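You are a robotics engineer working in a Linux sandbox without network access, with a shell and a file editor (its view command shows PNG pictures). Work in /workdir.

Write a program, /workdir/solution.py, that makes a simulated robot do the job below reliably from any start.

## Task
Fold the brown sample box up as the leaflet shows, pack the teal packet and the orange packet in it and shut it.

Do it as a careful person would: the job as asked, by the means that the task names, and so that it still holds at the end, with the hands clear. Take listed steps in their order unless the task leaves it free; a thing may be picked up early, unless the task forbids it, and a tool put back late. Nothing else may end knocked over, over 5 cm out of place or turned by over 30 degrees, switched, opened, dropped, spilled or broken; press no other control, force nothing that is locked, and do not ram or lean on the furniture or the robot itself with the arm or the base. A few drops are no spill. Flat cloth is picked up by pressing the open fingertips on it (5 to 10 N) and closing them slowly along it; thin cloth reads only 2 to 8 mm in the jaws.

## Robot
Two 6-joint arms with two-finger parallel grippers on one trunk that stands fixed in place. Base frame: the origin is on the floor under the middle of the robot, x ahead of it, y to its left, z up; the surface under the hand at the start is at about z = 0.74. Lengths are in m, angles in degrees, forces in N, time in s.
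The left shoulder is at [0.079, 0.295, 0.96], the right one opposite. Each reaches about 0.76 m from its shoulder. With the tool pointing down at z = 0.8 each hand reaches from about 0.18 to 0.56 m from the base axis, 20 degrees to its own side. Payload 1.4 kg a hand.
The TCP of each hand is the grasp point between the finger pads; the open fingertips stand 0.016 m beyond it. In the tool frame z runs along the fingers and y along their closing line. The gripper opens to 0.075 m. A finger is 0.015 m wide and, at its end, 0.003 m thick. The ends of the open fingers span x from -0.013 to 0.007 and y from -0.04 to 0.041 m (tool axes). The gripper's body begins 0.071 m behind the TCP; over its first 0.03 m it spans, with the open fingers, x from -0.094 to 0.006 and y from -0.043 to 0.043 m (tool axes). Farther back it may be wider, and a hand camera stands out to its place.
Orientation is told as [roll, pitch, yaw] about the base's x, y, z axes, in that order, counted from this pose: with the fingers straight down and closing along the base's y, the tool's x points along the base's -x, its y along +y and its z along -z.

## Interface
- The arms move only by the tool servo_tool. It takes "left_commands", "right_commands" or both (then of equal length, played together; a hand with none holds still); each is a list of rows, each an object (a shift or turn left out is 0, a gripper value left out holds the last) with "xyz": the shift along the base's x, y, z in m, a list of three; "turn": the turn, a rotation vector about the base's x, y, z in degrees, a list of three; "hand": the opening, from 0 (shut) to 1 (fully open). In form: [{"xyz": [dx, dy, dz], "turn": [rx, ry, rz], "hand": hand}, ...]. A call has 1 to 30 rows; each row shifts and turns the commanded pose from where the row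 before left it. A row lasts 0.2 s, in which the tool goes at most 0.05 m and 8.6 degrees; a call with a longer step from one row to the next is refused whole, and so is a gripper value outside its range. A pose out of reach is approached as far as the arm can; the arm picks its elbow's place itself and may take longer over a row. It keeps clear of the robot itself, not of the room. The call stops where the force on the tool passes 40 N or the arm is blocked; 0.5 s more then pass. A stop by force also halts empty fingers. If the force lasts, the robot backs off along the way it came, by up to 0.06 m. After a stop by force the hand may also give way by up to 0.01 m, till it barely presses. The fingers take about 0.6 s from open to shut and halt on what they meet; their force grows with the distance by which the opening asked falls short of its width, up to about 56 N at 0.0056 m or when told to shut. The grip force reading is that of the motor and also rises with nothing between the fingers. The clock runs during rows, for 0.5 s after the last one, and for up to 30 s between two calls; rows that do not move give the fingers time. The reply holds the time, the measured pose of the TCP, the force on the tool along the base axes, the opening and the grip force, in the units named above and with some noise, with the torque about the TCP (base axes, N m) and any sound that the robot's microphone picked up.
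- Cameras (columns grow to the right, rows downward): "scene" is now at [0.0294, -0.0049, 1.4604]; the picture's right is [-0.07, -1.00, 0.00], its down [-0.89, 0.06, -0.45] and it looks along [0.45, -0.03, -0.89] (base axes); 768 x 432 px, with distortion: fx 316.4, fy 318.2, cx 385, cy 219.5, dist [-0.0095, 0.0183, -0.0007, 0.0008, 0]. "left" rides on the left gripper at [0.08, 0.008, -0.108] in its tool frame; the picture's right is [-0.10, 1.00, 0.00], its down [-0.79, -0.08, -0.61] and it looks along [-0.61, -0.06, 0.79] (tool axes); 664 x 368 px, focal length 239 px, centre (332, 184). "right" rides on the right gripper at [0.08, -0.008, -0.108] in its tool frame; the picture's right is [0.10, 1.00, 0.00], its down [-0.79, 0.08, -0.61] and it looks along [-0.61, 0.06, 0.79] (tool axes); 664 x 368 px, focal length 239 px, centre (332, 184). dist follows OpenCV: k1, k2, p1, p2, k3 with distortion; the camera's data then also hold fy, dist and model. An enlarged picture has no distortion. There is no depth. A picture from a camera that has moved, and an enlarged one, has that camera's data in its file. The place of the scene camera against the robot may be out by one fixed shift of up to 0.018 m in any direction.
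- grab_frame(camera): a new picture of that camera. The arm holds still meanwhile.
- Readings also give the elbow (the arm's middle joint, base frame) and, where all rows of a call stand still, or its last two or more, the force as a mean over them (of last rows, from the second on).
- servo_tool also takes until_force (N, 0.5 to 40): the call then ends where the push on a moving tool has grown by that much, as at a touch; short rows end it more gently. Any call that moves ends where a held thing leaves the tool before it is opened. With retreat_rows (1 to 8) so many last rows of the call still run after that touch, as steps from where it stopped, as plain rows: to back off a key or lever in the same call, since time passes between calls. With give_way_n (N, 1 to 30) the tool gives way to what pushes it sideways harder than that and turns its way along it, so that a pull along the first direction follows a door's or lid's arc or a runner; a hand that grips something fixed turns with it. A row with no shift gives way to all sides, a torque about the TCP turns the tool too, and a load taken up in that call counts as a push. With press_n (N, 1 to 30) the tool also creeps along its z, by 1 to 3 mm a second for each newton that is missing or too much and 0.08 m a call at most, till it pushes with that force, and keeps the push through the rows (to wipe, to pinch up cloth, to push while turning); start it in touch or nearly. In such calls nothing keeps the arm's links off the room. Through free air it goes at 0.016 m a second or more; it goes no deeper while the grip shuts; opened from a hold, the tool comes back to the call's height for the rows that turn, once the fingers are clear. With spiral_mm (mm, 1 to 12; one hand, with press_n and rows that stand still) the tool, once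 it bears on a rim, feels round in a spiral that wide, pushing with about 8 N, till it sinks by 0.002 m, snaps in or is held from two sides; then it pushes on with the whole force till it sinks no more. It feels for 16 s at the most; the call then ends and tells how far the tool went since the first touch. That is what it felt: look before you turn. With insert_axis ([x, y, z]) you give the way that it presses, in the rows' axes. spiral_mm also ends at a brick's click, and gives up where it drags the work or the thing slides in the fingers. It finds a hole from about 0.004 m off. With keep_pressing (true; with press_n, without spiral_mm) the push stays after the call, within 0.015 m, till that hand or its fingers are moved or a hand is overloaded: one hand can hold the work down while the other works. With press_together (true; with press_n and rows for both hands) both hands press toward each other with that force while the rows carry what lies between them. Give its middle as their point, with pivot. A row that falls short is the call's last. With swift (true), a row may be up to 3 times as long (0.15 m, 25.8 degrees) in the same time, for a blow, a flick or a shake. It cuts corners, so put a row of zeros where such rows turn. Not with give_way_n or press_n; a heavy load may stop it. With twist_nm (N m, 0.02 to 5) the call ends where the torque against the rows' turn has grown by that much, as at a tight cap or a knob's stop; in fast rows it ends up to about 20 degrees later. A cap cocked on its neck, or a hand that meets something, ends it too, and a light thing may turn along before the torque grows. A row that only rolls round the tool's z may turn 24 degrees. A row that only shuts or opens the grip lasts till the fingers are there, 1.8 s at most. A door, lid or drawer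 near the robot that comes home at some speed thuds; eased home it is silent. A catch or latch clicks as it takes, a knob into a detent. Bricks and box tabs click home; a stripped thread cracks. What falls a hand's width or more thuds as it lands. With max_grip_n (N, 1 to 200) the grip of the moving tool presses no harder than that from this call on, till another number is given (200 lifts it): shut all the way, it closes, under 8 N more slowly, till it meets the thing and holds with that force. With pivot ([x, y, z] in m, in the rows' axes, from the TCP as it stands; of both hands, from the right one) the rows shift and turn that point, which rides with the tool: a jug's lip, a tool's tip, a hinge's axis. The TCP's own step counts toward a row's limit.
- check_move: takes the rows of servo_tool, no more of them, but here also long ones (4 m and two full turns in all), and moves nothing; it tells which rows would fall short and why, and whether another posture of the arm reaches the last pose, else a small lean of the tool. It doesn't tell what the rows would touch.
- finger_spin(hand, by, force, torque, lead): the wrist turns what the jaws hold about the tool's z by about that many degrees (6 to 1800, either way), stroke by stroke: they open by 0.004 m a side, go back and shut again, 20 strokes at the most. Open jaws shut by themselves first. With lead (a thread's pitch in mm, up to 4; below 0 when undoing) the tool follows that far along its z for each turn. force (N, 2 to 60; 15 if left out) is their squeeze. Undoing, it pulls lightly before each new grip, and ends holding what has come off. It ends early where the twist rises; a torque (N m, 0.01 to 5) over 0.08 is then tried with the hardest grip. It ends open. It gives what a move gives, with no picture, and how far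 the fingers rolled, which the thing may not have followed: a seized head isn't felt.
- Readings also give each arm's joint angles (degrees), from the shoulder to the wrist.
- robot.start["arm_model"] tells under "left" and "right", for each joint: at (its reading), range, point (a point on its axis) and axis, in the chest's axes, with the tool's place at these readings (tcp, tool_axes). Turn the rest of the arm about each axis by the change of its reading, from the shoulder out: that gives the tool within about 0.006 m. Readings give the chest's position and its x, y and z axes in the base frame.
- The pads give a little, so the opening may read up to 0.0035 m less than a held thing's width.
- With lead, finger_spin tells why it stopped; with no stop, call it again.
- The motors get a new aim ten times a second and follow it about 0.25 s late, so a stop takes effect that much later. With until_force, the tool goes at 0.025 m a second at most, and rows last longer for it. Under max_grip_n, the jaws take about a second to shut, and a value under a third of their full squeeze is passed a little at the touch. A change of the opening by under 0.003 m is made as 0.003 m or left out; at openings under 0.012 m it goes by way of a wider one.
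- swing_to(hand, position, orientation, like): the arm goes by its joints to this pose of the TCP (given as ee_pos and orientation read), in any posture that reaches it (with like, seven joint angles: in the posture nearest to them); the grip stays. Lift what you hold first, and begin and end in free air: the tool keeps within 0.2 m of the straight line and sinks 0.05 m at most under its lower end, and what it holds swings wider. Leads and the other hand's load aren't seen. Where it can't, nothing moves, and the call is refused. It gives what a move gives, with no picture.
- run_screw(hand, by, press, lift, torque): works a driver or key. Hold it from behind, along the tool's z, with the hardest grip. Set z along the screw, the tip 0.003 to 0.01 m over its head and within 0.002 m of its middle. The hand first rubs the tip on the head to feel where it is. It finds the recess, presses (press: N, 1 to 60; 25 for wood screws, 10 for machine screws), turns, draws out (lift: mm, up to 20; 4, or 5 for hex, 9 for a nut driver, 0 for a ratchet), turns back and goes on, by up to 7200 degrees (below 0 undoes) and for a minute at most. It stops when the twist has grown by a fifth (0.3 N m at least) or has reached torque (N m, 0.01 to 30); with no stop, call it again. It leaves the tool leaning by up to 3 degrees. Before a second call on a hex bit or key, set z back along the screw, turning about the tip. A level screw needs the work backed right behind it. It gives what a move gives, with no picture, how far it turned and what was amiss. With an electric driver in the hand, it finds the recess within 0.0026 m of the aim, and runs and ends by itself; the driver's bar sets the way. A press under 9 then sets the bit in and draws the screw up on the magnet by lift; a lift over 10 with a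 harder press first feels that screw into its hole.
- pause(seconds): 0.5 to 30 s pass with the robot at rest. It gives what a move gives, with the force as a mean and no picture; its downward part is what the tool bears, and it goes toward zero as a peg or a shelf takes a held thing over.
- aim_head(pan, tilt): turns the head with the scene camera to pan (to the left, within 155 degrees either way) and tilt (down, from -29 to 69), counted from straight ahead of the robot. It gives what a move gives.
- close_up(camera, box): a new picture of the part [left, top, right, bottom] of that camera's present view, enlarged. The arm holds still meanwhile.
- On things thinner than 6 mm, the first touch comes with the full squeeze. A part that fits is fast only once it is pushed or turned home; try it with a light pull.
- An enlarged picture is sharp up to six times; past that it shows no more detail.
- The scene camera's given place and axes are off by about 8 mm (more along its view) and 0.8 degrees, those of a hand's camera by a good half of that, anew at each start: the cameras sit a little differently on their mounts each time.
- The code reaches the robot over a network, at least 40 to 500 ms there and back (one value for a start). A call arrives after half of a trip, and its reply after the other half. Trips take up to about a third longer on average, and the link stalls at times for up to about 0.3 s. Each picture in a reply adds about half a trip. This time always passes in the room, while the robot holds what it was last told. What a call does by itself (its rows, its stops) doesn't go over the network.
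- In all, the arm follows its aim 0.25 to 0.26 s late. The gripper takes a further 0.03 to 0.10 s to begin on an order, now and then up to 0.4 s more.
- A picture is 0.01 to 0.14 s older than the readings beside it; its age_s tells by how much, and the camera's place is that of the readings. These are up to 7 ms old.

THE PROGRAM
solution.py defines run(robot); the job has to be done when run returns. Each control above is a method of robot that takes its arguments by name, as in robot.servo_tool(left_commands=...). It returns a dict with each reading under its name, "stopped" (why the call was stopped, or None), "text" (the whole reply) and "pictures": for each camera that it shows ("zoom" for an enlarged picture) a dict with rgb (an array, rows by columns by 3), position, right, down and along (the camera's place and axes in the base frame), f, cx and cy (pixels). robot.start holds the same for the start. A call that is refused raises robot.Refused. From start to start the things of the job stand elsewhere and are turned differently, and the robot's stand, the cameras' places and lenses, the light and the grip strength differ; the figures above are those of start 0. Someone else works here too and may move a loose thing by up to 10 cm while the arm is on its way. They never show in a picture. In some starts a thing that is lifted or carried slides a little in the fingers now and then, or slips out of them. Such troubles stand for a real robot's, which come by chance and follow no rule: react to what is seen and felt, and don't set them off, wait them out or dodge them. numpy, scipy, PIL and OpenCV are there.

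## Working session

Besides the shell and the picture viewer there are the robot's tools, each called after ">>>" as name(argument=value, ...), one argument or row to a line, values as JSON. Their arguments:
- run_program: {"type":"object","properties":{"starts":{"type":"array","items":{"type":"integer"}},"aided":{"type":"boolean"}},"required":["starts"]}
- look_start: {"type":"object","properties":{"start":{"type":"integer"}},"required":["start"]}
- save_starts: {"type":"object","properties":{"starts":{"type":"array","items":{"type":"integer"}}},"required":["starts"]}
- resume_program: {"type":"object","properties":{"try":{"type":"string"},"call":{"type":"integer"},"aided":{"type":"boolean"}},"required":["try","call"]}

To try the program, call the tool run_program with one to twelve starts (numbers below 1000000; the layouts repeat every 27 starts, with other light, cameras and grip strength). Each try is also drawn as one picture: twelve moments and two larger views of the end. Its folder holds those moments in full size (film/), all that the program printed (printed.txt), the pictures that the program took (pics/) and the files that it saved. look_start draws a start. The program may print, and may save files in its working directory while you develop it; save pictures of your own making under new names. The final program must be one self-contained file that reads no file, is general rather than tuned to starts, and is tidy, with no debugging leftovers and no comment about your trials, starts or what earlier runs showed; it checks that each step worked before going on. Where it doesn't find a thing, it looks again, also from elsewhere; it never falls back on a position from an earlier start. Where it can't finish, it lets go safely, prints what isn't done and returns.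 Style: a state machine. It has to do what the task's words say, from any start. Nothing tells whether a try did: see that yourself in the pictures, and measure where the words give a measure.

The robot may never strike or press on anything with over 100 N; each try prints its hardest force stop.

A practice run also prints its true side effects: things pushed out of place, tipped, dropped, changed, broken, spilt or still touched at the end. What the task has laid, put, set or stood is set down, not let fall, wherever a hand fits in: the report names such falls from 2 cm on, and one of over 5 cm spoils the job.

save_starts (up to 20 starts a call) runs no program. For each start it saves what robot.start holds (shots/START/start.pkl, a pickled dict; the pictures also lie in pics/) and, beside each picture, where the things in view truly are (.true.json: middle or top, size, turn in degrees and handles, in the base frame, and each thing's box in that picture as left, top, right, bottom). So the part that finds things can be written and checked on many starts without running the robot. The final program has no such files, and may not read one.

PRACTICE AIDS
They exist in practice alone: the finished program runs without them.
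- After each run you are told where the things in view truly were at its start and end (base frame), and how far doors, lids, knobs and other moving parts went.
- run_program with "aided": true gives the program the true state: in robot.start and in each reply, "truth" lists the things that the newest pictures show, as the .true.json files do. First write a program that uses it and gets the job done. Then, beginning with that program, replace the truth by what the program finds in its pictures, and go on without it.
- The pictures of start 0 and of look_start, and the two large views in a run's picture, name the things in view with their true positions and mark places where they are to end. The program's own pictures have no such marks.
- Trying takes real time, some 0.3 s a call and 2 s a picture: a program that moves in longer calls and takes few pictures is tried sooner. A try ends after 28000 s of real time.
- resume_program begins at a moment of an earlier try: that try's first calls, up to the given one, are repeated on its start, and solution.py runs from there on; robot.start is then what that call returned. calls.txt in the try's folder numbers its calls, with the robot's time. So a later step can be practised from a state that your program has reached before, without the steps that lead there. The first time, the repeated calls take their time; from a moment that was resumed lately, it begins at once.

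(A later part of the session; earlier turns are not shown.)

```bash
cd /workdir && sed -n 1,420p src/i_job.py
```

```text
# ---------------------------------------------------------------- the job

SAG = 12
DOUBLE_WALL = 9.5 * MM
FOLDED_FRONT = {"front": 90, "top": 82, "inner": 98, **dict.fromkeys(SIDES + EARS, 90)}
SQUARE_SIDE, SQUARE_EAR, SQUARE_WING = 79, 82, 87
FLUSH = 4.5
TUCKING_GAPE = 29
FLATTENING = [(47, 50), (45, 15), (21, 17), (3, 25), (-8, 24), (-16, 21), (-22, 16), (-25, 10)]
GRIP_DEPTH = 11
PACKET_GRIP = 8
PACKET_GRIPS = [turn(ACROSS, lean) @ axes(-UP, flip * ACROSS) for lean, flip in ((15, -1), (0, 1), (27, -1))]
SETTING_DOWN = [(22, 80), (22, 40), (32, 30), (28, 19.5 - GRIP_DEPTH)]
LID_ASTRAY = {"back": 30, "lid": 30, "flap": 60}
MOST_TRIES = {"decide": 200, "recover": 30}


def setting_down(half, arm, R):
    """The stroke that puts a packet into one half of the box, with a finger sliding down close to the side wall."""
    return Stroke(arm, [(half * x, 5, z, 0, 54) for x, z in SETTING_DOWN], R)


class Job(Bench):
    """The state machine. Each state does one step, looks at the result and returns the next state."""

    def __init__(self, robot):
        super().__init__(robot)
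        self.tries = Counter()
        self.calibrated = False
        self.pressed = False
        self.order = list(COLOURS)
        self.laid = set()

    def survey(self):
        self.reset_aims()
        for pan, tilt in ((0, 58), (-20, 52), (20, 52)):
            self.rig.call("aim_head", pan=pan, tilt=tilt)
            self.overview = self.rig.view("scene")
            fit = self.spot(Carton.lying(0.4, 0.0, 0.0), {})
            if fit.match > 0.2:
                self.carton = fit.carton
                self.take_stock()
                return self.calibrate
        raise Trouble("the blank is not to be seen")

    def spot(self, carton, doubt):
        """The best fit of a carton folded like this one, anywhere in the overview."""
        guesses = brown_guesses(carton, self.overview)
        view = self.close_view(np.vstack([guess.corners() for guess in guesses]))
        return max((measured(guess, [view], doubt) for guess in guesses), key=lambda fit: fit.evidence)

    def take_stock(self):
        """Find the table's edges, the packets and the other things in the overview."""
        self.corner = table_corner(self.overview, self.carton)
        view = self.close_view(TABLE_TOP)
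        found = {colour: find_packet(view, colour) or find_packet(self.overview, colour) for colour in COLOURS}
        self.packets = {colour: pose for colour, pose in found.items() if pose}
        known = [self.carton.corners([name]) for name in NAMES] + [p(PACKET_CORNERS) for p in self.packets.values()]
        self.things = other_things(self.overview, self.corner, known)

    def calibrate(self):
        calibration = Calibration(self.rig, self.carton)
        before = self.close_view(self.carton.corners())
        calibration.sight(before, (8, 6, 4, 3, 2, 1.5))
        for arm in self.rig.arms:
            obstacles = self.obstacles(arm).plus(self.carton.dots() + 0.02 * UP)
            options = [joints for far in (0.25, 0.33) for y in (-40, 30, 90)
                       for joints in self.lookouts(arm, self.carton.at(0, y), obstacles, 0.025, 40, far)]
            chosen = options[:1]
            while len(chosen) < 9:
                chosen.append(max(options, key=lambda q: min(np.linalg.norm((q - c)[3:] * [1, 1, 0.6]) for c in chosen)))
            for joints in sorted(chosen, key=lambda q: q[5]):
                self.travel(arm, joints, WIDE, obstacles)
                calibration.sight(self.rig.view(arm.name), (28, 20, 14, 10, 7, 5, 3, 2, 1.5))
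                calibration.solve()
            self.park(arm)
        for view in list(calibration.sightings):
            calibration.sight(view, (8, 6, 4, 3, 2, 1.5))
        calibration.solve()
        self.carton = calibration.carton
        before.place(self.rig.camera_of(before))
        then, now = (measured(self.carton, [view], {}).carton for view in (before, self.close_view(self.carton.corners())))
        if np.abs(then.corners() - now.corners()).max() > 5 * MM:
            raise Trouble("the blank was moved meanwhile")
        self.overview = self.rig.view("scene")
        self.take_stock()
        self.calibrated = True
        return self.decide

    def lacking(self):
        """The states whose work is still to be done, in the leaflet's order."""
        angles = self.carton.angles

        def least(names):
            return min(angles[name] for name in names)

        standing = not self.locked and angles["front"] > 75
        tucked = self.carton.gape < 16 and angles["flap"] > 72
        work = [(self.lay_flat, self.carton.tilt > 10),
                (self.first_side, angles[self.right_side()] < 30 and abs(abs(self.carton.yaw) - 90) < 50),
                (self.turn_round, angles["side+"] < 30),
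                (self.second_side, angles["side-"] < 30),
                (self.square_side, least(SIDES) < SQUARE_SIDE and max(angles[name] for name in EARS) < 30),
                (self.turn_ear, angles["front"] < 30 and least(EARS) < SQUARE_EAR),
                (self.raise_front, angles["front"] < 30),
                (self.press_front, standing and self.tries["press_front"] < 2 * self.tries["lock_front"]),
                (self.lock_front, not self.locked),
                (self.raise_back, angles["back"] < 25),
                (self.raise_wing, least(WINGS) < 35),
                (self.square_wing, not tucked and least(WINGS) < SQUARE_WING),
                (self.bend_flap, angles["flap"] < 35),
                (self.bend_lid, angles["lid"] < 26),
                (self.reseat, set(self.packed) - self.laid),
                (self.pack, len(self.packed) < len(COLOURS)),
                (self.shut, not tucked),
                (self.press_home, not self.pressed or self.carton.gape > FLUSH)]
        return [state for state, lacks in work if lacks]

    def decide(self):
        return [*self.lacking(), self.finish][0]

    def lay_flat(self):
        """Set the carton, which has tipped over a crease, back on its base."""
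        walls = [self.wall_pinches(arm, name) for arm in self.rig.arms for name in SIDES]
        plan = [self.carton, self.carton.resting(False)]
        options = max(walls, key=lambda options: best_pinch(options, plan, self.surroundings(), self.carton)[1])
        self.lead(options[0].arm, self.grasp(options, plan)[-1], press=0)
        self.let_go(options[0].arm)
        self.look()
        return self.decide

    def right_side(self):
        return "side+" if self.carton.yaw < 0 else "side-"

    def first_side(self):
        """Slide the side that faces right over the table's edge, where it can be pinched, and raise it."""
        name = self.right_side()
        options = pinches(self.right, name, [23], [0, -20, 20, -35, 35], range(-60, 31, 10))

        def best(carton):
            plans = [[carton.bent({name: first}), carton.bent({name: 50}), carton.moved(Pose([0, 0.03, 0])).bent({name: 100})]
                     for first in (12, 22)]
            return easiest(plans, lambda plan, _: best_pinch(options, plan, self.surroundings(), carton, 0.9)[1], 0.9)

        plan, score = best(self.carton)
        if score > 0.7:
            self.overbend(self.right, self.grasp(options, plan), 100, 0)
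            return self.decide
        x, y, _ = self.carton.pose.p
        shifts = [np.array([np.clip(x, 0.39, 0.42) - x, self.corner[1] + inside * MM - y, 0]) for inside in range(85, 45, -5)]
        shift = feasible(easiest(shifts, lambda shift, _: best(self.carton.moved(Pose(shift)))[1], 0.9), "pinch a side")
        far = -20 if name == "side+" else 20
        self.drag([self.right], [(far, y, 1.5) for y in (30, 0, -30)], shift - [0, 6 * MM, 0])
        return self.decide

    def turn_round(self):
        """Turn a blank whose lid points at the robot, by the side that stands."""
        if self.carton.angles["side-"] < 70:
            return self.square_side
        if self.carton.yaw > 0:
            self.carry(Carton.lying(0.44, self.corner[1] + 0.14, 175))
        self.carry(Carton.lying(0.41, self.corner[1] + 0.07, -100))
        return self.decide

    def second_side(self):
        """Tip the blank by its right side, so that the left hand can pinch the other side."""
        if self.carton.angles["side+"] < 45:
            return self.square_side
        holds = pinches(self.right, "side+", [23], [0], SQUARE_FIRST)
        grips = pinches(self.left, "side-", [23], [0, -20, 20], range(-30, 61, 10))

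        def tipping(carton):
            return [carton, carton.pitched(262, 18).bent({"side+": carton.angles["side+"] - SAG})]

        def raising(tipped):
            flat = tipped.pitched(262, -tipped.tilt).laid()
            return [tipped.bent({"side-": 15}), flat.bent({"side-": 50}), flat.bent({"side-": 100})]

        def rate(carton):
            plan = tipping(carton)
            score = best_pinch(grips, raising(plan[-1]), self.surroundings(), plan[-1], 0.9)[1]
            score = min(score, (carton.at(0, 250)[1] - self.corner[1]) / 0.02)
            return min(score, best_pinch(holds, plan, self.surroundings(), carton, 0.9)[1]) if score > 0 else score

        self.arrange(rate, yaws=range(-120, -59, 10))
        self.lead(self.right, *self.grasp(holds, tipping(self.carton))[1:], press=0)
        self.stand_by(self.left)
        self.look(**{"side+": 4})
        plan = self.grasp(grips, raising(self.carton))
        self.let_go(self.right)
        self.park(self.right)
        self.overbend(self.left, plan, 100, 0)
        self.look(**{"side+": 6})
        return self.decide

    def square_side(self):
        """Hold a side over the base for so long that it stays upright; the first one leaves less room for the second."""
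        def way(arm, name):
            return (pinches(arm, name, [28, 33], [0], sorted(range(-40, 41, 10), key=abs)),
                    lambda carton: [carton, carton.bent({name: peak})])

        peak = 148 if max(self.carton.angles[name] for name in SIDES) < 65 else 139
        ways = [way(arm, name) for arm in (self.right, self.left) for name in SIDES
                if 30 <= self.carton.angles[name] < SQUARE_SIDE]
        self.overbend(*self.prepare(ways), 152, 60)
        return self.decide

    def turn_ear(self):
        """Turn in an ear, bearing on the far end of its side (harder if it is half in) so that the blank stays put."""
        def bearing(name):
            return 5 if self.carton.angles[name] < 20 else 9

        def way(arm, name):
            down, end = (1 if name in ("front ear+", "back ear-") else -1), (1 if "back" in name else -1)

            def plan_for(carton):
                upright = carton.bent({PANELS[name].parent: 89})
                return [upright] + [c.pitched(58 * end, -bearing(name) * end) for c in (upright, upright.bent({name: 149}))]

            return pinches(arm, name, [45, 48], [3 * down], down * np.array([90, 75, 105, 60])), plan_for

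        arm, plan = self.prepare([way(arm, name) for name in EARS if self.carton.angles[name] < SQUARE_EAR
                                  for arm in (self.right, self.left)])
        self.overbend(arm, plan, 153, 15, bearing(self.held[arm].name) * MM)
        return self.decide

    def roll(self, name, rest):
        """Fold a wall up by rolling the carton over that crease and back, so that the table does the bending."""
        y = PANELS[name].pivot[1] / MM

        def plan_for(carton):
            return [carton.pitched(y, np.sign(y) * a).bent({name: max(a, carton.angles[name])})
                    for a in 88 - np.abs(steps(-88, 88, 11))]

        arm, plan = self.prepare([(self.wall_pinches(arm, side), plan_for)
                                  for arm in (self.right, self.left) for side in SIDES])
        self.unsure = {name: 40}
        self.lead(arm, *plan[1:9], press=6 * MM)
        self.rig.wait(10)
        self.lead(arm, *plan[9:], press=2 * MM)
        self.carton = self.carton.bent({name: rest})
        self.let_go(arm)
        self.look(**{name: 12})
        return self.decide

    def raise_front(self):
        return self.roll("front", 49)

    def folding_keys(self):
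        """The way (y, z, tilt, opening) by which the inner wall is brought up, over the ears and down.

        While it is straight, the back of the inner finger pushes it. Once it is bent, the outer finger raises the front.
        """
        now = Carton(Pose(), self.carton.angles)
        up = now.bent({"front": 90, "top": now.angles["top"] + 15})
        start, way = now.bent({"front": now.angles["front"] - 20}), []
        if now.angles["top"] + now.angles["inner"] < 60:
            for state in through([start, up, up.bent({"top": 92, "inner": 18})], 15):
                face, edge = (state.on("inner", 0, -116.5 - out, -2)[1:] / MM for out in (31, 45))
                z = min(face[1], edge[1] - 17) if edge[0] < face[0] else face[1]
                way.append((min(face[0], edge[0] - 0.36 * (edge[1] - z)) - 25, z, 0, 46))
            way.insert(0, (min(way[0][0], now.on("inner", 0, -164.5)[1] / MM - 39), *way[0][1:]))
        else:
            for state, tilt in [(state, 35) for state in between(start, up)] + [(up, 22), (up, 10)]:
                way.append((*state.on("front", 0, -100, -2)[1:] / MM + 33 * toward(tilt)[:2], tilt, 66))
        y, z, tilt, opening = way[0]
        return [(*[y, z] + 40 * toward(90 + tilt)[:2], tilt, opening), *way, (-50, 27, 0, 46), (-47, 22, 0, 32), (-49, 14, 0, 26)]

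    def wall_press(self, arm, joints, carton):
        """The other hand's easiest way onto the top of the front wall, beside the arm that pinches it."""
        edgewise = itertools.product([-58], (0, -20, -35), (45, 30, 60), (0, 180, 35, 215, -35, 145))
        flatwise = [(-58 + 8 * np.sign(across), across, along, spin)
                    for across in (-50, -60, 50, 60) for along in (0, 20, 35) for spin in (90, 270)]
        presses = [Press(self.rig.other(arm), [(end * 55, y, 51 + z, 0, 0) for z in (HOVER, -3)],
                         turn(ACROSS, across) @ turn(ALONG, end * along) @ axes(-UP, toward(spin)))
                   for y, across, along, spin in [*edgewise, *flatwise] for end in (1, -1)]
        return best_helper(presses, arm, [joints], PINCHED, carton.pose, self.surroundings())

    def folding_team(self, carton):
        pushes = [push for x in (0, -22, 22)
                  for push in strokes(self.rig.arms, [(x, *key) for key in self.folding_keys()])]
        holds = pins(self.rig.arms, [(x, y, 1.5) for y in (95, 135, 175) for x in (0, -40, 40)
                                     if (carton.at(x, y)[:2] - self.corner).min() > 0.012])
        spared = carton.dots([name for name in NAMES if "front" not in name and name not in ("top", "inner")])

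        def pressing(push):
            return self.wall_press(push.arm, push.arm.joints_for(push.on(carton.pose)[-1][0]), carton)[1]

        return best_team(pushes, holds, carton.pose, self.surroundings(), (spared, carton.dots()), pressing)

    def lock_front(self):
        """Fold the inner wall down and pinch it to the front wall, while the other hand presses its tabs home."""
        push, hold = self.team_up(self.folding_team)
        arm = push.arm
        self.begin(hold, self.carton.pose)
        self.begin(push, self.carton.pose)
        self.confirm()
        self.pin(hold, self.carton.pose, BEAR_DOWN)
        keys = push.on(self.carton.pose)
        self.rig.follow(arm, [keys[0][0]])
        self.rig.settle(arm)
        self.unsure = {"front": 30, "inner": 30}
        for opening, stage in itertools.groupby(keys, key=lambda key: key[1]):
            self.rig.grip(arm, opening, max_grip_n=15)
            self.rig.insist(arm, [pose for pose, _ in stage], np.eye(3) if opening > 0.04 else [UP], 0.045, 5 * MM)
        self.held[arm] = Pinch(arm, "front", 0, 0, 0, 1)
        self.pinch_walls(arm, keys[-1][0])
        self.carton = self.carton.bent(FOLDED_FRONT)
        self.let_go(hold.arm)
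        if not self.locked:
            self.press_tabs(arm)
        self.let_go(arm)
        self.look()
        return self.decide

    def pinch_walls(self, arm, pose):
        """Squeeze the inner wall against the front wall, easing upward if its tabs catch on the base."""
        for rise in (0, 7, 14):
            self.rig.follow(arm, [pose + rise * MM * UP])
            self.rig.squeeze(arm, DOUBLE_WALL, 30)
            if arm.width < 14 * MM:
                break
        self.rig.follow(arm, [pose + -LEAN_ON * UP])
        if not self.locked:
            self.rig.squeeze(arm, 0.0, 30)
        if not 7 * MM < arm.width < 14 * MM:
            raise Trouble("the inner wall did not fold down")

    def press_tabs(self, arm):
        """Press on the top of the front wall, which that arm pinches, and work its fingers till the tabs click."""
        press, score = self.wall_press(arm, arm.joints, self.carton)
        if score < -0.7:
            raise Trouble("the top of the front wall is out of reach")
        self.begin(press, self.carton.pose)
        self.confirm()
        self.unsure = {"front": 30, "inner": 30}
        self.pin(press, self.carton.pose)
        for force in (10, 15, 21, 28):
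            if not self.locked:
                self.rig.bear_down(press.arm, force)
            for opening in (DOUBLE_WALL + 3.5 * MM, DOUBLE_WALL, 0.0):
                if not self.locked:
                    self.rig.squeeze(arm, opening, 30)
        self.rig.bear_down(press.arm, 0)
        if not self.locked:
            raise Trouble("the tabs did not click home")
        self.let_go(press.arm)

    def press_front(self):
        """Press on the inner crease of a front wall that stands by itself, with its tabs in the mouths of their slots."""
        y = (-56, -54, -58)[self.tries["press_front"] % 3 - 1]
        presses = [Press(arm, [(0, y, 51 + z, 0, 0) for z in (HOVER, -3)],
                         turn(ACROSS, -8) @ turn(ALONG, along) @ axes(-UP, flip * ACROSS))
                   for along in (0, 15, -15, 30, -30) for arm in self.rig.arms for flip in (1, -1)]
        self.arrange(lambda carton: best_stroke(presses, carton.pose, self.surroundings())[1])
        press = feasible(best_stroke(presses, self.carton.pose, self.surroundings()), "press on the front wall")
        self.begin(press, self.carton.pose)
        self.confirm()
        self.unsure = {"front": 30, "inner": 30}
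        self.pin(press, self.carton.pose)
        for force in (12, 18, 24, 30):
            if not self.locked:
                self.rig.bear_down(press.arm, force)
                self.rig.wait(2)
        self.rig.bear_down(press.arm, 0)
        if not self.locked:
            raise Trouble("the tabs did not click home")
        self.let_go(press.arm)
        self.look()
        return self.decide

    def raise_back(self):
        return self.roll("back", 38)

    def bend_on_lid(self, names, peak, most, dwell, yaws):
        def way(arm, name):
            end = -1 if name == "wing-" else 1
            return (pinches(arm, name, [22], -end * np.array([20, 5]), end * np.array([15, 0, 30, -15, 45, -30])),
                    lambda carton: [carton.bent({name: max(12, carton.angles[name])}), carton.bent({name: peak})])

        ways = [way(arm, name) for name in names for arm in (self.right, self.left)]
        self.overbend(*self.prepare(ways, yaws=yaws), most, dwell, 3 * MM)
        return self.decide

    def raise_wing(self):
        return self.bend_on_lid([n for n in WINGS if self.carton.angles[n] < 35], 105, 115, 0, range(-150, -29, 15))

    def wing_team(self, name, carton):
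        """The strokes for folding a wing flat onto the lid and for pressing the lid onto the table meanwhile."""
        end, back = (1 if name == "wing+" else -1), carton.angles["back"]
        keys = [(end * (67.2 + out), 180, z, 0, 0) for out, z in FLATTENING]
        pushes = [Stroke(arm, keys, turn(ACROSS, along) @ turn(ALONG, end * lean) @ axes(-UP, toward(spin)))
                  for along in (0, 15, -15, 30, -30) for lean in (25, 15) for spin in (0, 180, 30, 210, -30, 150)
                  for arm in self.rig.arms]
        holds = [Stroke(arm, [(-end * x, 61.5 + out * toward(a)[0], HOVER + out * toward(a)[1], 0, 0)
                              for a in steps(back + 8, 0, 12)], R)
                 for R in downward((15, 28, 40)) if end * R[0, 2] > 0.1
                 for arm in self.rig.arms for x, out in ((30, 115), (30, 85))]
        tipped = carton.resting(True)
        frame = tipped.frames["back"]
        spared = tipped.dots([other for other in NAMES if other != name]), tipped.dots()
        team, score = best_team(pushes, holds, frame, self.surroundings(), spared)
        return team, min(score, (frame([0, 0.19, 0])[:2] - self.corner).min() / 0.03)

    def square_wing(self):
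        """Fold each wing flat onto the lid, so that it springs back to a little past square."""
        names = [name for name in WINGS if self.carton.angles[name] < SQUARE_WING]
        self.arrange(lambda carton: min(self.wing_team(name, carton)[1] for name in names), range(-165, -14, 15))
        for name in names:
            push, hold = feasible(self.wing_team(name, self.carton), f"fold the {name} flat")
            tipped = self.carton.resting(True)
            self.begin(hold, tipped.frames["back"])
            poses = [pose for pose, _ in hold.on(tipped.frames["back"])]
            self.rig.follow(hold.arm, [*poses, poses[-1] + -(HOVER * MM + BEAR_DOWN) * UP], 0.2)
            self.carton = tipped
            self.begin(push, tipped.frames["back"])
            self.look()
            poses = [pose for pose, _ in push.on(self.carton.frames["back"])]
```

```bash
cd /workdir && sed -n 421,900p src/i_job.py
```

```text
            self.rig.follow(push.arm, poses[:2])
            self.rig.settle(push.arm)
            self.unsure = {name: 30}
            self.rig.insist(push.arm, [*poses[2:], poses[-1] + -5 * MM * UP], most=0.05, within=3.5 * MM)
            self.rig.wait(min(8 * self.tries["square_wing"], 60))
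            self.rig.follow(push.arm, poses[::-1], 0.3)
            self.carton = self.carton.bent({name: 93})
            self.let_go(push.arm, hold.arm)
            self.look(**{name: 8})
        return self.decide

    def bend_flap(self):
        return self.bend_on_lid(["flap"], 100, 104, 0, range(-195, 1, 15))

    def bend_lid(self):
        """Lay the back wall on the table and raise the lid from it by a wing, so that its crease gives."""
        def plan_for(carton):
            back = carton.angles["back"]
            tipped = [carton.bent({"lid": angle}).pitched(61.5, back) for angle in (back, 68, back)]
            return [carton, *tipped, carton.bent({"lid": 38, **dict.fromkeys(WINGS, 100)})]

        ways = [(pinches(arm, name, [19], end * np.array([0, 15, -15]), end * np.array([45, 30, 60, 15, 0, 75])), plan_for)
                for arm in self.rig.arms for name, end in zip(WINGS, (1, -1))]
        arm, plan = self.prepare(ways, yaws=range(-195, 1, 15))
        self.unsure = {"lid": 30}
        self.lead(arm, *plan[1:3])
        self.rig.wait(15)
        self.lead(arm, plan[3], press=5 * MM)
        self.lead(arm, plan[4], press=MM)
        self.let_go(arm)
        self.carton = self.carton.bent({name: plan[0].angles[name] for name in WINGS})
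        self.look(lid=10)
        return self.decide

    def locate(self, colour):
        """Find a packet anew, in the box or on the table."""
        for view in self.search(self.packets.get(colour, self.carton.pose).p):
            boxed, lying = boxed_at(view, colour, self.carton), find_packet(view, colour)
            if boxed is not None:
                self.packets.pop(colour, None)
                self.packed[colour] = boxed
                return
            if lying:
                self.packets[colour] = lying
                return
        raise Trouble(f"the {colour} packet is not to be seen")

    def way_onto(self, colour, packet, arm, R, carton):
        """The way down onto a packet with the tool's axes at R to it, the easier of its two frames and the rating."""
        stroke = Stroke(arm, [(0, 0, 60, 0, 70), (0, 0, 9 - GRIP_DEPTH, 0, 70)], R)
        frames = [packet @ Pose(R=turn(UP, half)) for half in (0, 180)]
        around = self.surroundings(but=colour).plus(carton.dots())
        return stroke, *easiest(frames, lambda frame, floor: stroke.rate(frame, around, floor))

    def grips_on(self, colour, packet):
        """Each arm and tool axes by which the packet can be taken across its width."""
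        return [(arm, R) for R in PACKET_GRIPS for arm in self.rig.arms
                if self.way_onto(colour, packet, arm, R, self.carton)[2] > 0.4]

    def way_in(self, carton, options, also=lambda stroke: 2.0):
        """The easiest of these strokes into the box, which may brush its side walls, and its rating."""
        walls = Obstacles(self.corner, self.things).plus(carton.dots(set(HINGES) - set(SIDES)))

        def rate(stroke, floor):
            score = stroke.rate(carton.pose, walls, floor)
            return min(score, also(stroke)) if score > floor else score

        return easiest(options, rate, 0.9)

    def draw_near(self):
        """Slide a packet that is hard to take toward the nearest place where it is easy, or make room for that."""
        colour = min(self.packets, key=self.order.index)
        packet, around = self.packets[colour], self.surroundings(but=colour).plus(self.carton.dots())
        rest = cKDTree(around.points)

        def rate(shift, _):
            swept = np.vstack([packet(PACKET_CORNERS) + part * shift for part in (0.25, 0.5, 0.75, 1)])
            free = min(rest.query(swept)[0].min(), (swept[:, :2] - self.corner).min()) > 0.012
            return len(self.grips_on(colour, packet + 0.75 * shift)) if free else -1

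        shift, count = easiest([far * toward(way) for far in steps(0.04, 0.24, 0.041) for way in range(0, 360, 20)], rate, 3)
        if count < 1:
            self.order.reverse()
            self.arrange(lambda carton: cdist(carton.corners(), [packet.p - 0.1 * ACROSS]).min() / 0.1 - 0.8)
        else:
            self.slide(self.rig.arms, packet, [(0, 0, 9)], capped(shift, 0.1), around, press=LEAN_ON)
        return self.decide

    def pack(self):
        """Take the next packet to a free half of the box, which is first put where that is easy."""
        for colour in [colour for colour in COLOURS if colour not in self.packed]:
            self.locate(colour)
        if not self.packets or set(self.packed) - self.laid:
            return self.decide
        colour, *later = sorted(self.packets, key=self.order.index)
        grips = {colour: self.grips_on(colour, packet) for colour, packet in self.packets.items()}
        if not grips[colour]:
            return self.draw_near
        half = self.free_half(colour)

        def best(carton, colour, half):
            return self.way_in(carton, [setting_down(half, *grip) for grip in grips[colour]],
                               lambda put: self.way_onto(colour, self.packets[colour], put.arm, put.R, carton)[2])

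        def rate(carton):
            score = best(carton, colour, half)[1]
            for other in later:
                score = min(score, max(0.5, best(carton, other, -half)[1])) if score > 0.5 and grips[other] else score
            return min(score, max(0.5, self.closing_team(carton)[1])) if score > 0.5 else score

        if not self.arrange(rate, yaws=range(-210, 31, 15)):
            return self.draw_near
        put = best(self.carton, colour, half)[0]
        self.pick_up(colour, *self.way_onto(colour, self.packets[colour], put.arm, put.R, self.carton)[:2])
        self.make_way(put.arm, put.sweep(self.carton.pose))
        self.bring(put.arm, put.on(self.carton.pose)[0][0])
        self.confirm()
        self.set_down(colour, put)
        return self.decide

    def free_half(self, colour):
        """The half of the box (1 or -1 along its x) that the other packet leaves to this one."""
        taken = [place[0] for other, place in self.packed.items() if other != colour]
        return -1 if sum(taken) > 0 else 1

    def pick_up(self, colour, stroke, frame):
        """Centre the hand over a packet on the table by its own camera, and lift it."""
        arm = stroke.arm
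        self.begin(stroke, frame)
        for tolerance in (25 * MM, 6 * MM):
            seen = find_packet(self.rig.view(arm.name), colour)
            if not seen or np.linalg.norm(seen.p - frame.p) > tolerance:
                raise Trouble(f"the {colour} packet is not where it was")
            frame = min((seen @ Pose(R=turn(UP, half)) for half in (0, 180)), key=lambda pose: pose.apart(frame)[1])
            self.rig.follow(arm, [stroke.on(frame)[0][0]])
            self.rig.settle(arm)
        self.lift(colour, arm, stroke.on(frame)[1][0])

    def lift(self, colour, arm, grip):
        """Go down round a packet till the fingertips touch what it lies on, rise a little, take it and raise it."""
        self.rig.follow(arm, [grip + -13 * MM * UP], 0.2)
        self.rig.follow(arm, [grip + (arm.pose.p[2] - grip.p[2] + 5 * MM) * UP], 0.2)
        self.rig.settle(arm, 2 * MM)
        self.held[arm] = True
        if not self.rig.hold(arm, PACKET_GRIP, PACKET[0], 5 * MM):
            raise Trouble(f"the fingers did not close on the {colour} packet")
        del self.held[arm]
        self.packets.pop(colour, None)
        self.packed.pop(colour, None)
        self.laid.discard(colour)
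        self.load = arm, arm.pose
        self.withdraw(arm, 0.055 * UP)

    def bring(self, arm, pose):
        """Travel with a packet in the fingers."""
        obstacles = self.obstacles(arm)
        self.travel(arm, pose, None, obstacles.plus(*(obstacles.points + 0.025 * toward(way) for way in range(0, 360, 90))))
        if abs(arm.width - PACKET[0]) > 5 * MM:
            raise Trouble("the packet has left the fingers")

    def set_down(self, colour, put):
        """Lower a packet onto the base of the box, let go and see where it lies."""
        arm, (above, inside, beside, down) = put.arm, (pose for pose, _ in put.on(self.carton.pose))
        for pose in (above, inside):
            self.rig.follow(arm, [pose], 0.3)
            self.rig.settle(arm, 1.5 * MM)
        self.rig.follow(arm, [beside, down + -4 * MM * UP], GENTLY)
        if arm.pose.p[2] - down.p[2] > PACKET[2] or abs(arm.width - PACKET[0]) > 5 * MM:
            raise Trouble(f"the {colour} packet was not brought down to the base")
        self.rig.grip(arm, arm.width + 7 * MM)
        self.load = None
        self.laid.add(colour)
        self.rig.follow(arm, [beside, inside, above], 0.3)
        self.look()
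        self.locate(colour)

    def reseat(self):
        """Take up a packet that has dropped into the box, if the fingers fit round it, and set it down properly."""
        colour = min(set(self.packed) - self.laid)
        self.laid.add(colour)
        x, y, _ = self.packed[colour] / MM
        keys = [(np.clip(x, -25, 25), np.clip(y, 3, 12), z, 0, 60) for z in (80, 19.5 - GRIP_DEPTH)]
        take, score = self.way_in(self.carton, [Stroke(arm, keys, R) for R in PACKET_GRIPS for arm in self.rig.arms])
        if abs(x) < 32 and score > FEASIBLE:
            self.begin(take, self.carton.pose)
            self.confirm()
            (above, _), (grip, _) = take.on(self.carton.pose)
            self.rig.follow(take.arm, [above])
            self.rig.settle(take.arm)
            half = self.free_half(colour) if len(self.packed) > 1 else math.copysign(1, x)
            self.lift(colour, take.arm, grip)
            self.set_down(colour, setting_down(half, take.arm, take.R))
        return self.decide

    def closing_keys(self, carton):
        """The keys of the hand that cups the lid and back wall, and of the one that stops the box and tucks the flap.

        The second hand's inner finger guides the flap like a shoehorn while its outer finger stops the front wall.
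        """
        now = Carton(Pose(), carton.angles)
        back, lid, flap = (carton.angles[name] for name in ("back", "lid", "flap"))

        def cup(back, lid, out, tilt, off=(0, 0)):
            y, z = now.bent({"back": back, "lid": lid}).on("lid", 0, 109.6 + out, -3)[1:] / MM + off + 35 * toward(tilt)[:2]
            return 0, y, z, tilt, 70

        def horn(y, z, tilt):
            return 0, *([y, z] - 9.5 * toward(tilt)[:2]), tilt, 19

        def paddle(angle, off, tilt):
            return horn(*now.bent({"back": 87, "lid": 65, "flap": angle}).on("flap", 0, 262.3, -2)[1:] / MM + off, tilt)

        stop, hold = (0, -67, 36, 48, 0), cup(89, 63, 58, -34)
        return [(cup(back, lid, 42, -55, (40, 20)), (0, -90, 46, 48, 0)),
                (cup(back, lid, 42, -55, (12, 0)), stop),
                (cup(52, lid + 7, 40, -52), stop),
                (cup(70, lid + 16, 40, -48), stop),
                (cup(90, 56, 42, -45), stop),
                (hold, stop),
                (hold, (0, -100, 46, 48, 0)),
                (hold, paddle(flap, (-22, -6), 0)),
                (hold, paddle(flap, (-8, -9), 0)),
                (hold, paddle(70, (-3, -8), 5)),
                (hold, paddle(90, (-3, -5), 15)),
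                (hold, horn(-52, 57, 24)),
                (hold, horn(-46, 52, 24)),
                (cup(89, 68, 62, -30), horn(-47, 51, 32)),
                (cup(89, 79, 62, -26), horn(-48, 50, 42)),
                (cup(89, 82, 62, -25), horn(-70, 79, 42)),
                (cup(89, 91, 62, -22), horn(-90, 80, 42)),
                (cup(89, 86, 60, -22, (15, 45)), horn(-95, 85, 42))]

    def closing_team(self, carton):
        cups, tucks = (strokes(self.rig.arms, keys) for keys in zip(*self.closing_keys(carton)))
        return best_team(cups, tucks, carton.pose, self.surroundings())

    def shut(self):
        """Bring the lid down with its wings inside, then tuck the flap in behind the front wall."""
        cup, tuck = team = self.team_up(self.closing_team, yaws=range(-210, 31, 15))

        def go(stage, movers=team):
            self.rig.together({stroke.arm: stroke.on(self.carton.pose)[stage] for stroke in movers})
            self.rig.settle(movers[0].arm, 3 * MM)

        for stroke in team:
            self.begin(stroke, self.carton.pose)
        self.confirm()
        go(0)
        self.rig.settle(tuck.arm)
        self.unsure = LID_ASTRAY
        for stage in range(1, 6):
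            go(stage)
        self.rig.wait(60)
        go(6, [tuck])
        self.carton = self.carton.bent({"back": 88, "lid": 60})
        for look in range(6):
            go(7, [tuck])
            self.watch_lid()
            excess = self.carton.gape - TUCKING_GAPE
            if excess > 4:
                self.rig.follow(cup.arm, [cup.arm.goal + -min(0.65 * excess, 6) * MM * UP], GENTLY)
            elif look:
                break
        if excess > 7:
            raise Trouble("the lid has not come down far enough")
        self.tuck_in(cup, tuck)
        go(17)
        self.held.clear()
        self.pressed = False
        self.carton = self.carton.bent(SHUT)
        self.look(back=3, lid=10)
        if self.carton.gape > 16:
            self.unsure = LID_ASTRAY
            raise Trouble("the lid has sprung open")
        return self.decide

    def watch_lid(self, **doubt):
        self.look(back=5, lid=10, **doubt)
        self.unsure = {**LID_ASTRAY, **dict.fromkeys(WINGS, 8)}

    def tuck_in(self, cup, tuck):
        """Push the flap over the front wall and slide it down the finger, which leaves once the flap is seen inside."""
        def key(stroke, stage):
            return stroke.on(self.carton.pose)[stage][0]

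        def check(lid, flap):
            self.carton = self.carton.bent({"lid": lid, "flap": flap})
            self.watch_lid(flap=20)
            if self.carton.gape > TUCKING_GAPE + 8:
                raise Trouble("the flap has caught on the finger")
            if self.carton.angles["flap"] - self.carton.gape < 30:
                raise Trouble("the flap does not hang down")

        lengthwise = [self.carton.pose.R @ ALONG, UP]
        self.rig.follow(tuck.arm, [key(tuck, stage) for stage in (8, 9, 10)], 0.25)
        push, press = self.rig.insist(tuck.arm, [key(tuck, 11), key(tuck, 12)], lengthwise, 0.04), np.zeros(3)
        check(self.carton.angles["lid"], 90)
        for stage, lid in ((13, 66), (14, 76), (14, 78), (14, 78)):
            press = self.rig.insist(cup.arm, [key(cup, stage)], [UP], 0.045, lead=press)
            push = self.rig.insist(tuck.arm, [key(tuck, stage)], lengthwise, 0.04, lead=push)
            check(lid, 105)
            if self.carton.gape < 16:
                break
        if self.carton.gape > 19:
            raise Trouble("the flap does not slide in")
        self.rig.drive({cup.arm: cup.arm.path_through([key(cup, 15) + press / 2], 0.04),
                        tuck.arm: tuck.arm.path_through([key(tuck, 15), key(tuck, 16)], 0.04)}, 0.25)
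        self.rig.insist(cup.arm, [key(cup, 16)], [UP], 0.045, 1.5 * MM, press / 2)

    def press_home(self):
        """Press on the seam between lid and front wall, which stops the fingertips where the lid is flush."""
        keys = [(0, -51, 85, 0, 40), (0, -51, 62, 0, 40)]
        ways = [Stroke(arm, keys, turn(ACROSS, lean) @ axes(-UP, toward(spin)))
                for lean in (0, 10, -10) for arm in self.rig.arms for spin in (22, -22, 158, 202)]
        stroke = feasible(best_stroke(ways, self.carton.pose, self.surroundings()), "press the lid home")
        self.begin(stroke, self.carton.pose)
        self.confirm()
        self.rig.follow(stroke.arm, [stroke.on(self.carton.pose)[0][0]])
        self.rig.settle(stroke.arm)
        self.rig.follow(stroke.arm, [stroke.arm.goal + -(36 * MM + LEAN_ON) * UP], GENTLY)
        self.let_go(stroke.arm)
        self.pressed = True
        self.carton = self.carton.bent({"lid": 180 - self.carton.angles["back"]})
        self.look(lid=5)
        return self.decide

    def finish(self):
        """With the hands clear, see that the box stays shut."""
        for arm in self.rig.arms:
            self.stand_by(arm)
        self.rig.wait(3)
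        self.look(back=3, lid=6)
        for arm in self.rig.arms:
            self.park(arm)
        return self.decide if self.lacking() else None

    def free_hands(self):
        """Set down what is held, let go and take the hands away."""
        if self.load and abs(self.load[0].width - PACKET[0]) < 5 * MM:
            arm, place = self.load
            self.withdraw(arm, max(0.0, place.p[2] + 0.07 - arm.pose.p[2]) * UP)
            with suppress(Trouble):
                self.bring(arm, place + 0.04 * UP)
            self.withdraw(arm, (place.p[2] - 3 * MM - arm.pose.p[2]) * UP)
            self.held[arm] = True
        self.load = None
        for arm, pinch in self.held.items():
            if isinstance(pinch, Pinch) and arm.width > MM and self.carton.tilt > 2:
                with suppress(Trouble):
                    self.lead(arm, self.carton.resting(False), press=0)
        for arm in sorted(self.held, key=lambda arm: bool(self.held[arm])):
            self.let_go(arm, opening=WIDE if arm.width > 6 * MM else AJAR)
            self.withdraw(arm, 0.05 * UP)
        for arm in sorted(self.rig.arms, key=lambda arm: -arm.pose.p[2]):
            self.park(arm)

    def recover(self):
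        """After trouble: free the hands and see afresh how the carton lies."""
        if not self.calibrated:
            return self.survey
        self.free_hands()
        self.reset_aims()
        doubt = {**{name: 2 for name in (LID_PARTS if self.locked else HINGES) if self.carton.angles[name] > 20}, **self.unsure}
        self.overview = self.rig.view("scene")
        self.carton = max((self.spot(guess, doubt) for guess in self.postures()), key=lambda fit: fit.evidence).carton
        for arm in self.rig.arms:
            self.stand_by(arm)
        self.look(**doubt)
        if self.locked or self.carton.angles["front"] > 75:
            self.carton = self.carton.bent(FOLDED_FRONT)
        return self.decide

    def give_up(self):
        with suppress(Trouble):
            self.free_hands()
        undone = [state.__name__.replace("_", " ") for state in self.lacking()] if self.calibrated else ["anything"]
        print("Not done:", ", ".join(undone or ["the last check"]))

    def step(self, state):
        """Run one state, unless it has been tried too often, and return the next."""
        name = state.__name__
        self.tries[name] += 1
        if self.tries[name] > MOST_TRIES.get(name, 12):
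            return self.give_up()
        try:
            following = state()
        except (Trouble, ValueError) as trouble:
            print(f"{name}: {trouble}")
            for arm in self.rig.arms:
                arm.mishaps.append(arm.joints)
            return self.recover
        if name not in MOST_TRIES:
            for arm in self.rig.arms:
                arm.mishaps.clear()
        return following


def run(robot):
    job = Job(robot)
    state = job.survey
    while state:
        state = job.step(state)
```

```bash
cd /workdir && ls runs | tail -40 && grep -n "TROUBLE\|END" runs/095_start107/log.txt | head; cat dev/harness.py | head -150; cat dev/x.py
```

```text
089_start51
089_start52
089_start55
089_start56
089_start57
089_start58
090_start2
091_start2
092_start51
093_start46
094_start59
094_start60
094_start61
094_start63
094_start64
094_start65
094_start67
094_start73
094_start74
094_start76
094_start77
094_start80
095_start100
095_start104
095_start107
095_start51
095_start59
095_start67
095_start73
095_start77
095_start82
095_start83
095_start84
095_start85
096_start104
096_start51
096_start73
096_start77
096_start84
096_start85
145:TROUBLE [546] lock_front: a move was cut short (stopped in row 2 (left hand): the force on the tool passed its limit at 40 N (the readings are from after the stop); the command ['new', 'insist', 'new', 'drive', 'play', 'after_stop']
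152:TROUBLE [561] recover: the carton does not look as it should ['look']
158:TROUBLE [572] recover: the carton does not look as it should ['look']
164:TROUBLE [583] recover: the carton does not look as it should ['look']
170:TROUBLE [594] recover: the carton does not look as it should ['look']
176:TROUBLE [605] recover: the carton does not look as it should ['look']
182:TROUBLE [616] recover: the carton does not look as it should ['look']
188:END 616 real=2044 survey calibrate first_sidex2 turn_round square_side turn_round first_side square_sidex6 turn_earx4 raise_front lock_front recoverx6 | ('(97,-356) yaw -34.4 s+=80 fe+=89 be+=82 s-=81 fe-=93 be-=90 f=28 t=-11 i=-11', 'gape', np.float64(180.0))


# ======================= dev harness
import pickle, sys, types, base64, zlib, traceback, io, time
Arm.drift=np.zeros(6);Arm.mishaps=[]
_print=print;LOGF=[None]
def print(*a,loud=False,**k):
    if LOGF[0]: _print(*a,file=LOGF[0],flush=True)
    if loud or not LOGF[0]: _print(*a,**k)
np.set_printoptions(precision=3, suppress=True, linewidth=220)
TN={'side+':'right side','side-':'left side','front ear+':'right front ear','front ear-':'left front ear','back ear+':'right back ear','back ear-':'left back ear','front':'front wall','top':'wall top','inner':'inner wall','back':'back wall','lid':'lid','flap':'lid flap','wing+':'right lid wing','wing-':'left lid wing'}
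SHORT={n:''.join(w[0] for w in n.rstrip('+-').split())+(n[-1] if n[-1] in '+-' else '') for n in HINGES};SHORT['flap']='fl'
_m=types.ModuleType('sol');sys.modules['sol']=_m
for _k,_v in list(globals().items()):
    if isinstance(_v,type) and _v.__module__==Pose.__module__ and _k!='Pose': _v.__module__='sol';setattr(_m,_k,_v)
Pose.__module__='sol';_m.Pose=Pose
def _getstate(v): return {k:x for k,x in v.__dict__.items() if k not in('tint','card','layers')}
def _setstate(v,d):
    v.__dict__.update(d)
    pic={'rgb':v.rgb,'right':v.R[:,0],'down':v.R[:,1],'along':v.R[:,2],'position':v.position,'f':v.f[0],'fy':v.f[1],'cx':v.middle[0]+.5,'cy':v.middle[1]+.5}
    w=View(pic,v.grey);v.tint,v.card,v.layers=w.tint,w.card,w.layers
View.__getstate__=_getstate;View.__setstate__=_setstate
class Spy:
    def __init__(s,robot,n=0,truth=None):
        s.robot,s.n,s.truth,s.start,s.Refused=robot,n,truth or {},robot.start,robot.Refused;s.fresh=set();s.last=robot.start;s.see(robot.start)
    def see(s,r):
        if 'truth' in r: s.fresh=set()
        for o in r.get('truth',[]): k=o['name'].replace('brown sample box ','');s.truth[k]=o;s.fresh.add(k)
    def __getattr__(s,name):
        def f(**a):
            r=getattr(s.robot,name)(**a);s.n+=1;s.see(r)
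            if 'left_ee_pos' in r: s.last=r
            extra=[l for l in r['text'].split('\n') if any(w in l.lower() for w in('sound','click','thud','reach','short','stop','heard')) and 'stops so far' not in l]
            if r['stopped'] or extra: print('   !!',s.n,name,[e.replace('hand out of reach, approached as far as the arm can','OOR')[:150 if 'reach' in e else 70] for e in extra] or r['stopped'])
            return r
        return f
def true_carton(spy,guess):
    T=spy.truth
    if 'brown sample box' not in T: return guess
    ang={n:T[t]['now'] if t in T else guess.angles[n] for n,t in TN.items()}
    b=T['brown sample box'];A=[np.zeros(3)];B=[np.array(b['centre'])];a=[];bb=[]
    for n in('side+','side-','front','back'):
        if TN[n] in spy.fresh:
            o=T[TN[n]];A.append(PANELS[n].pivot);B.append(np.array(o['pivot']));a.append(PANELS[n].axis*.08);bb.append(np.array(o['axis'])*.08)
    if len(A)<3: return Carton.lying(*b['centre'][:2],b['yaw'],ang)
    A,B=np.array(A),np.array(B)
    R=Rotation.align_vectors(np.vstack([B-B.mean(0),bb]),np.vstack([A-A.mean(0),a]))[0].as_matrix()
    p=B.mean(0)-R@A.mean(0)
    if b['tilt']<.7 and p[2]<.7425: return Carton.lying(*p[:2],heading(R[:,0]),ang)
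    return Carton(Pose(p,R),ang)
def tell(c): return f"({c.pose.p[0]*1e3:.0f},{c.pose.p[1]*1e3:.0f}) yaw {c.yaw:.1f} "+(f'tilt {c.tilt:.0f} ' if c.tilt>.5 else '')+' '.join(f'{SHORT[n]}={a:.0f}' for n,a in c.angles.items() if abs(a)>1.5 and not(c.angles['inner']>93 and n[0] in 'sfti' and n!='flap' or c.angles['back']>25 and 'ear' in n))
JOB=[None]
def T(): return tell(true_carton(JOB[0].rig.robot,JOB[0].carton)) if JOB[0].rig.robot.truth and JOB[0].carton else ''
def say(*a): print(f' [{JOB[0].rig.robot.n}]',*a)
def after(cls,name,f):
    old=getattr(cls,name)
    def new(self,*a,**k):
        r=old(self,*a,**k);f(self,r,*a,**k);return r
    new.__name__=name;setattr(cls,name,new)
_take=Bench.take
def take(s,r,*a,**k): say('pinch',r.arm.name,r.name,r.choice);return _take(s,r,*a,**k)
Bench.take=take
_carry=Bench.carry
def carry(s,goal,*a): say('carry to',goal.pose.p[:2],round(goal.yaw));_carry(s,goal,*a)
Bench.carry=carry
after(Rig,'wait',lambda s,r,t:t>1 and say('held',t,T()))
after(Rig,'squeeze',lambda s,r,arm,o,f:say('squeezed',o,arm.width,s.robot.last[arm.name+'_grip_force'],[round(true_carton(s.robot,JOB[0].carton).angles[n],1) for n in('front','top','inner')]))
after(Rig,'insist',lambda s,r,arm,p,*a,**k:say('insist',((arm.pose.p-p[-1].p)@JOB[0].carton.pose.R/MM).round(),'lead',round(np.linalg.norm(arm.goal.p-p[-1].p)/MM),T()))
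def _cal_done(c):
    v=c.state*c.DOUBT
    print('  cal',len(c.sightings),'L',v[:6].round(1),(v[6:9]*1e3).round(1),'R',v[12:18].round(1),(v[18:21]*1e3).round(1),'head',(v[24:27]*1e3).round(1),'miss',np.linalg.norm(c.misfit(c.state)[33:].reshape(-1,6),axis=1).round(1))
CAL=[None]
after(Job,'calibrate',lambda s,r:(_cal_done(CAL[0]),say('blank',tell(s.carton),'| T',T()),pickle.dump((CAL[0].sightings,CAL[0].state,true_carton(s.rig.robot,s.carton)),open('cal.pkl','wb'))))
def hands(job):
    for a in job.rig.arms:
        print('    ',a.name[0],'err',((a.pose.p-a.goal.p)*1e3).round(1),np.degrees(twist_of(a.pose.R@a.goal.R.T)).round(1),'w',a.width,'F',job.rig.robot.last[a.name+'_contact_force'])
def diff(c,t,names=()):
    d=(c.pose.p-t.pose.p)*1e3
    return f'{d[0]:.1f} {d[1]:.1f} {wrap(c.yaw-t.yaw):.1f}'+(f' TILT {c.tilt:.0f}/{t.tilt:.0f}' if abs(c.tilt-t.tilt)>2 else '')+''.join(f' {SHORT[n]}={c.angles[n]:.0f}/{t.angles[n]:.0f}' for n in HINGES if n in names or abs(c.angles[n]-t.angles[n])>3.5)
_measure=Job.measure
def measure(job,views,doubt):
    spy=job.rig.robot;t=true_carton(spy,job.carton);e=job.carton
    pickle.dump((views,e,(doubt,),{'locked':job.locked,'held':[bool(h) for h in job.held.values()]},t,set(spy.fresh)),open(f'obs_{spy.n:04d}.pkl','wb'))
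    fit=_measure(job,views,doubt);d=fit.carton.pose.apart(e.pose)
    tips=' '.join(v.arm.name[0]+str(((v.arm.chain(v.joints+v.arm.errors+q)[3].p-v.arm.chain(v.joints+v.arm.errors)[3].p)*1e3).round().astype(int)).replace(' ',',') for v,q in zip(views[1:],fit.drifts[1:]) if np.abs(q).max()>.05)
    if spy.truth: print(f' [{spy.n}] look m={fit.match:.2f}/{fit.count:.0f} moved {d[0]*1e3:.0f},{d[1]:.0f} err',diff(fit.carton,t,[n for n in doubt if doubt[n]>3]),tips)
    else: print(f' [{spy.n}] look m={fit.match:.2f}/{fit.count:.0f} moved {d[0]*1e3:.0f},{d[1]:.0f}',tell(fit.carton),tips)
    return fit
Job.measure=measure
_cal=Calibration.__init__
def cal_init(s,rig,carton):
    _cal(s,rig,carton);CAL[0]=s
Calibration.__init__=cal_init
TRUE0=[None]
def save(job,label):
    spy=job.rig.robot;job.rig.robot=None;ov=job.overview
    if ov is not None:
        job.overview=types.SimpleNamespace(**{k:getattr(ov,k) for k in('camera','position','R','f','middle','size')})
    pickle.dump((job,label,spy.n,spy.truth),open(f'ck_{spy.n:04d}_{label}.pkl','wb'));job.rig.robot=spy;job.overview=ov
    print(f"=== {spy.n} t={spy.last['time_s']:.0f} real={time.time()-T0:.0f} {label}",T())
def load(robot):
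    job,label,n,truth=pickle.loads(zlib.decompress(base64.b64decode(min(RESUME,key=lambda r:abs(r[0]-robot.start['time_s']))[1])));job.rig.robot=Spy(robot,n,truth)
    ov=View.__new__(View);ov.__dict__.update(job.overview.__dict__);job.overview=ov
    fresh=Job(robot)
    if 'laid' not in job.__dict__: job.laid=set(job.packed)
    for a in job.rig.arms: a.mishaps=list(a.mishaps)
    for k,v in fresh.__dict__.items(): job.__dict__.setdefault(k,v)
    for k,v in fresh.rig.__dict__.items(): job.rig.__dict__.setdefault(k,v)
    return job,label
T0=time.time()
def run(robot):
    LOGF[0]=open('log.txt','w')
    if RESUME and robot.start['time_s']>0: job,label=load(robot);state=getattr(job,GOTO or label)
    else: job=Job(Spy(robot));state=job.survey
    JOB[0]=job;trail=[];troubles=0
    try:
        while state:
            name=state.__name__
            def spied():
                try: return state()
                except (Trouble,ValueError) as e:
                    print(f'TROUBLE [{job.rig.robot.n}] {name}:',str(e)[:150],[f.name for f in traceback.extract_tb(sys.exc_info()[2])][2:],loud=True);hands(job);raise
            spied.__name__=name
            state=job.step(spied)
            if name!='decide': trail.append(name)
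            if state!=job.decide: save(job,state.__name__ if state else 'end')
            troubles+=state==job.recover
            if state and state.__name__==STOP or troubles>MAXT: break
    except Exception:
        e=sys.exc_info();print('CRASH',repr(e[1])[:200],[f'{f.name}:{f.lineno}' for f in traceback.extract_tb(e[2])][1:],loud=True);hands(job)
    t=job.rig.robot.truth
    if t and job.carton and all(c+' packet' in t for c in COLOURS): print('TRUE',[t[TN[n]]['now'] for n in('front','top','inner','back','lid','flap')],[(job.carton.pose.inverse()(t[c+' packet']['centre'])/MM).round().tolist() for c in COLOURS],loud=True)
    print('END',job.rig.robot.n,f'real={time.time()-T0:.0f}',' '.join(f'{k}x{n}' if n>1 else k for k,n in[(k,len(list(g))) for k,g in itertools.groupby(trail)]),'|',job.carton and (tell(job.carton),'gape',round(job.carton.gape,1)),loud=True)
_settle=Rig.settle
def settle(rig,arm,within=1.0*MM):
    HIST.clear();_settle(rig,arm,within);d,a=arm.pose.apart(arm.goal)
    if d>within+2.5*MM or len(HIST)>5:
        print(f'   ?? settle {arm.name} left {d*1e3:.1f}mm {a:.1f}deg',(arm.joints-arm.wanted).round(1),'elbow',arm.wanted[2].round())
        for h in HIST: print('      hist',*h)
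HIST=[]
_ll=Arm.learn_lag
def learn_lag(arm,free):
    HIST.append((round(arm.pose.apart(arm.goal)[0]*1e3,1),'err',(arm.joints-arm.wanted).round(1)[1:4],'lag',(arm.solve(arm.aim,True)-arm.joints).round(1)[1:4],'way',arm.way.round(1)[1:4]));_ll(arm,free)
Arm.learn_lag=learn_lag
Rig.settle=settle

def local(job,c): 
    t=job.rig.robot.truth
    if not t: return ''
    o=t[c+' packet'];k=true_carton(job.rig.robot,job.carton)
F0=[None]
def tr(rig,r,*a,**k):
    job=JOB[0]
    if STATE[0]=='shut' and rig.robot.truth and len(job.held)==2:
        c=true_carton(rig.robot,job.carton)
        if F0[0] is None: F0[0]=c.pose
        f=lambda p:(job.carton.pose.inverse()(p([0,0,TIP]))/MM).round().astype(int)
        say('S',(F0[0].inverse()(c.pose.p)/MM).round().astype(int),round(wrap(c.yaw-heading(F0[0].R[:,0]))),'tilt',round(c.tilt),[round(c.angles[n]) for n in ('back','lid','flap','wing+','wing-')],*[f'{arm.name[0]}{f(arm.pose)}{f(arm.pose)-f(arm.goal)}' for arm in job.held])
    if STATE[0]=='lock_front' and rig.robot.truth and job.unsure.get('inner') and len(a)>1 and a[1]==0.3:
        arm=list(a[0])[0];c=true_carton(rig.robot,job.carton);f=lambda p:(job.carton.pose.inverse()(p([0,0,TIP]))/MM).round().astype(int)
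        if F0[0] is None: F0[0]=c.pose
        say('L',(F0[0].inverse()(c.pose.p)/MM)[:2].round().astype(int),arm.name[0],f(arm.pose),f(arm.goal),[round(c.angles[n]) for n in ('side+','front ear+','front','top','inner')],np.round(np.array(rig.robot.last[arm.name+'_contact_force'])@c.pose.R).astype(int),round(c.tilt))
after(Rig,'drive',tr)
STATE=[None]
_step=Job.step
def step_(s,state): STATE[0]=state.__name__;F0[0]=None;return _step(s,state)
Job.step=step_
after(Rig,'bear_down',lambda s,r,arm,f:say('bear',f,s.robot.last[arm.name+'_contact_force'],(JOB[0].carton.pose.inverse()(arm.pose([0,0,TIP]))/MM).round(),T()))
```

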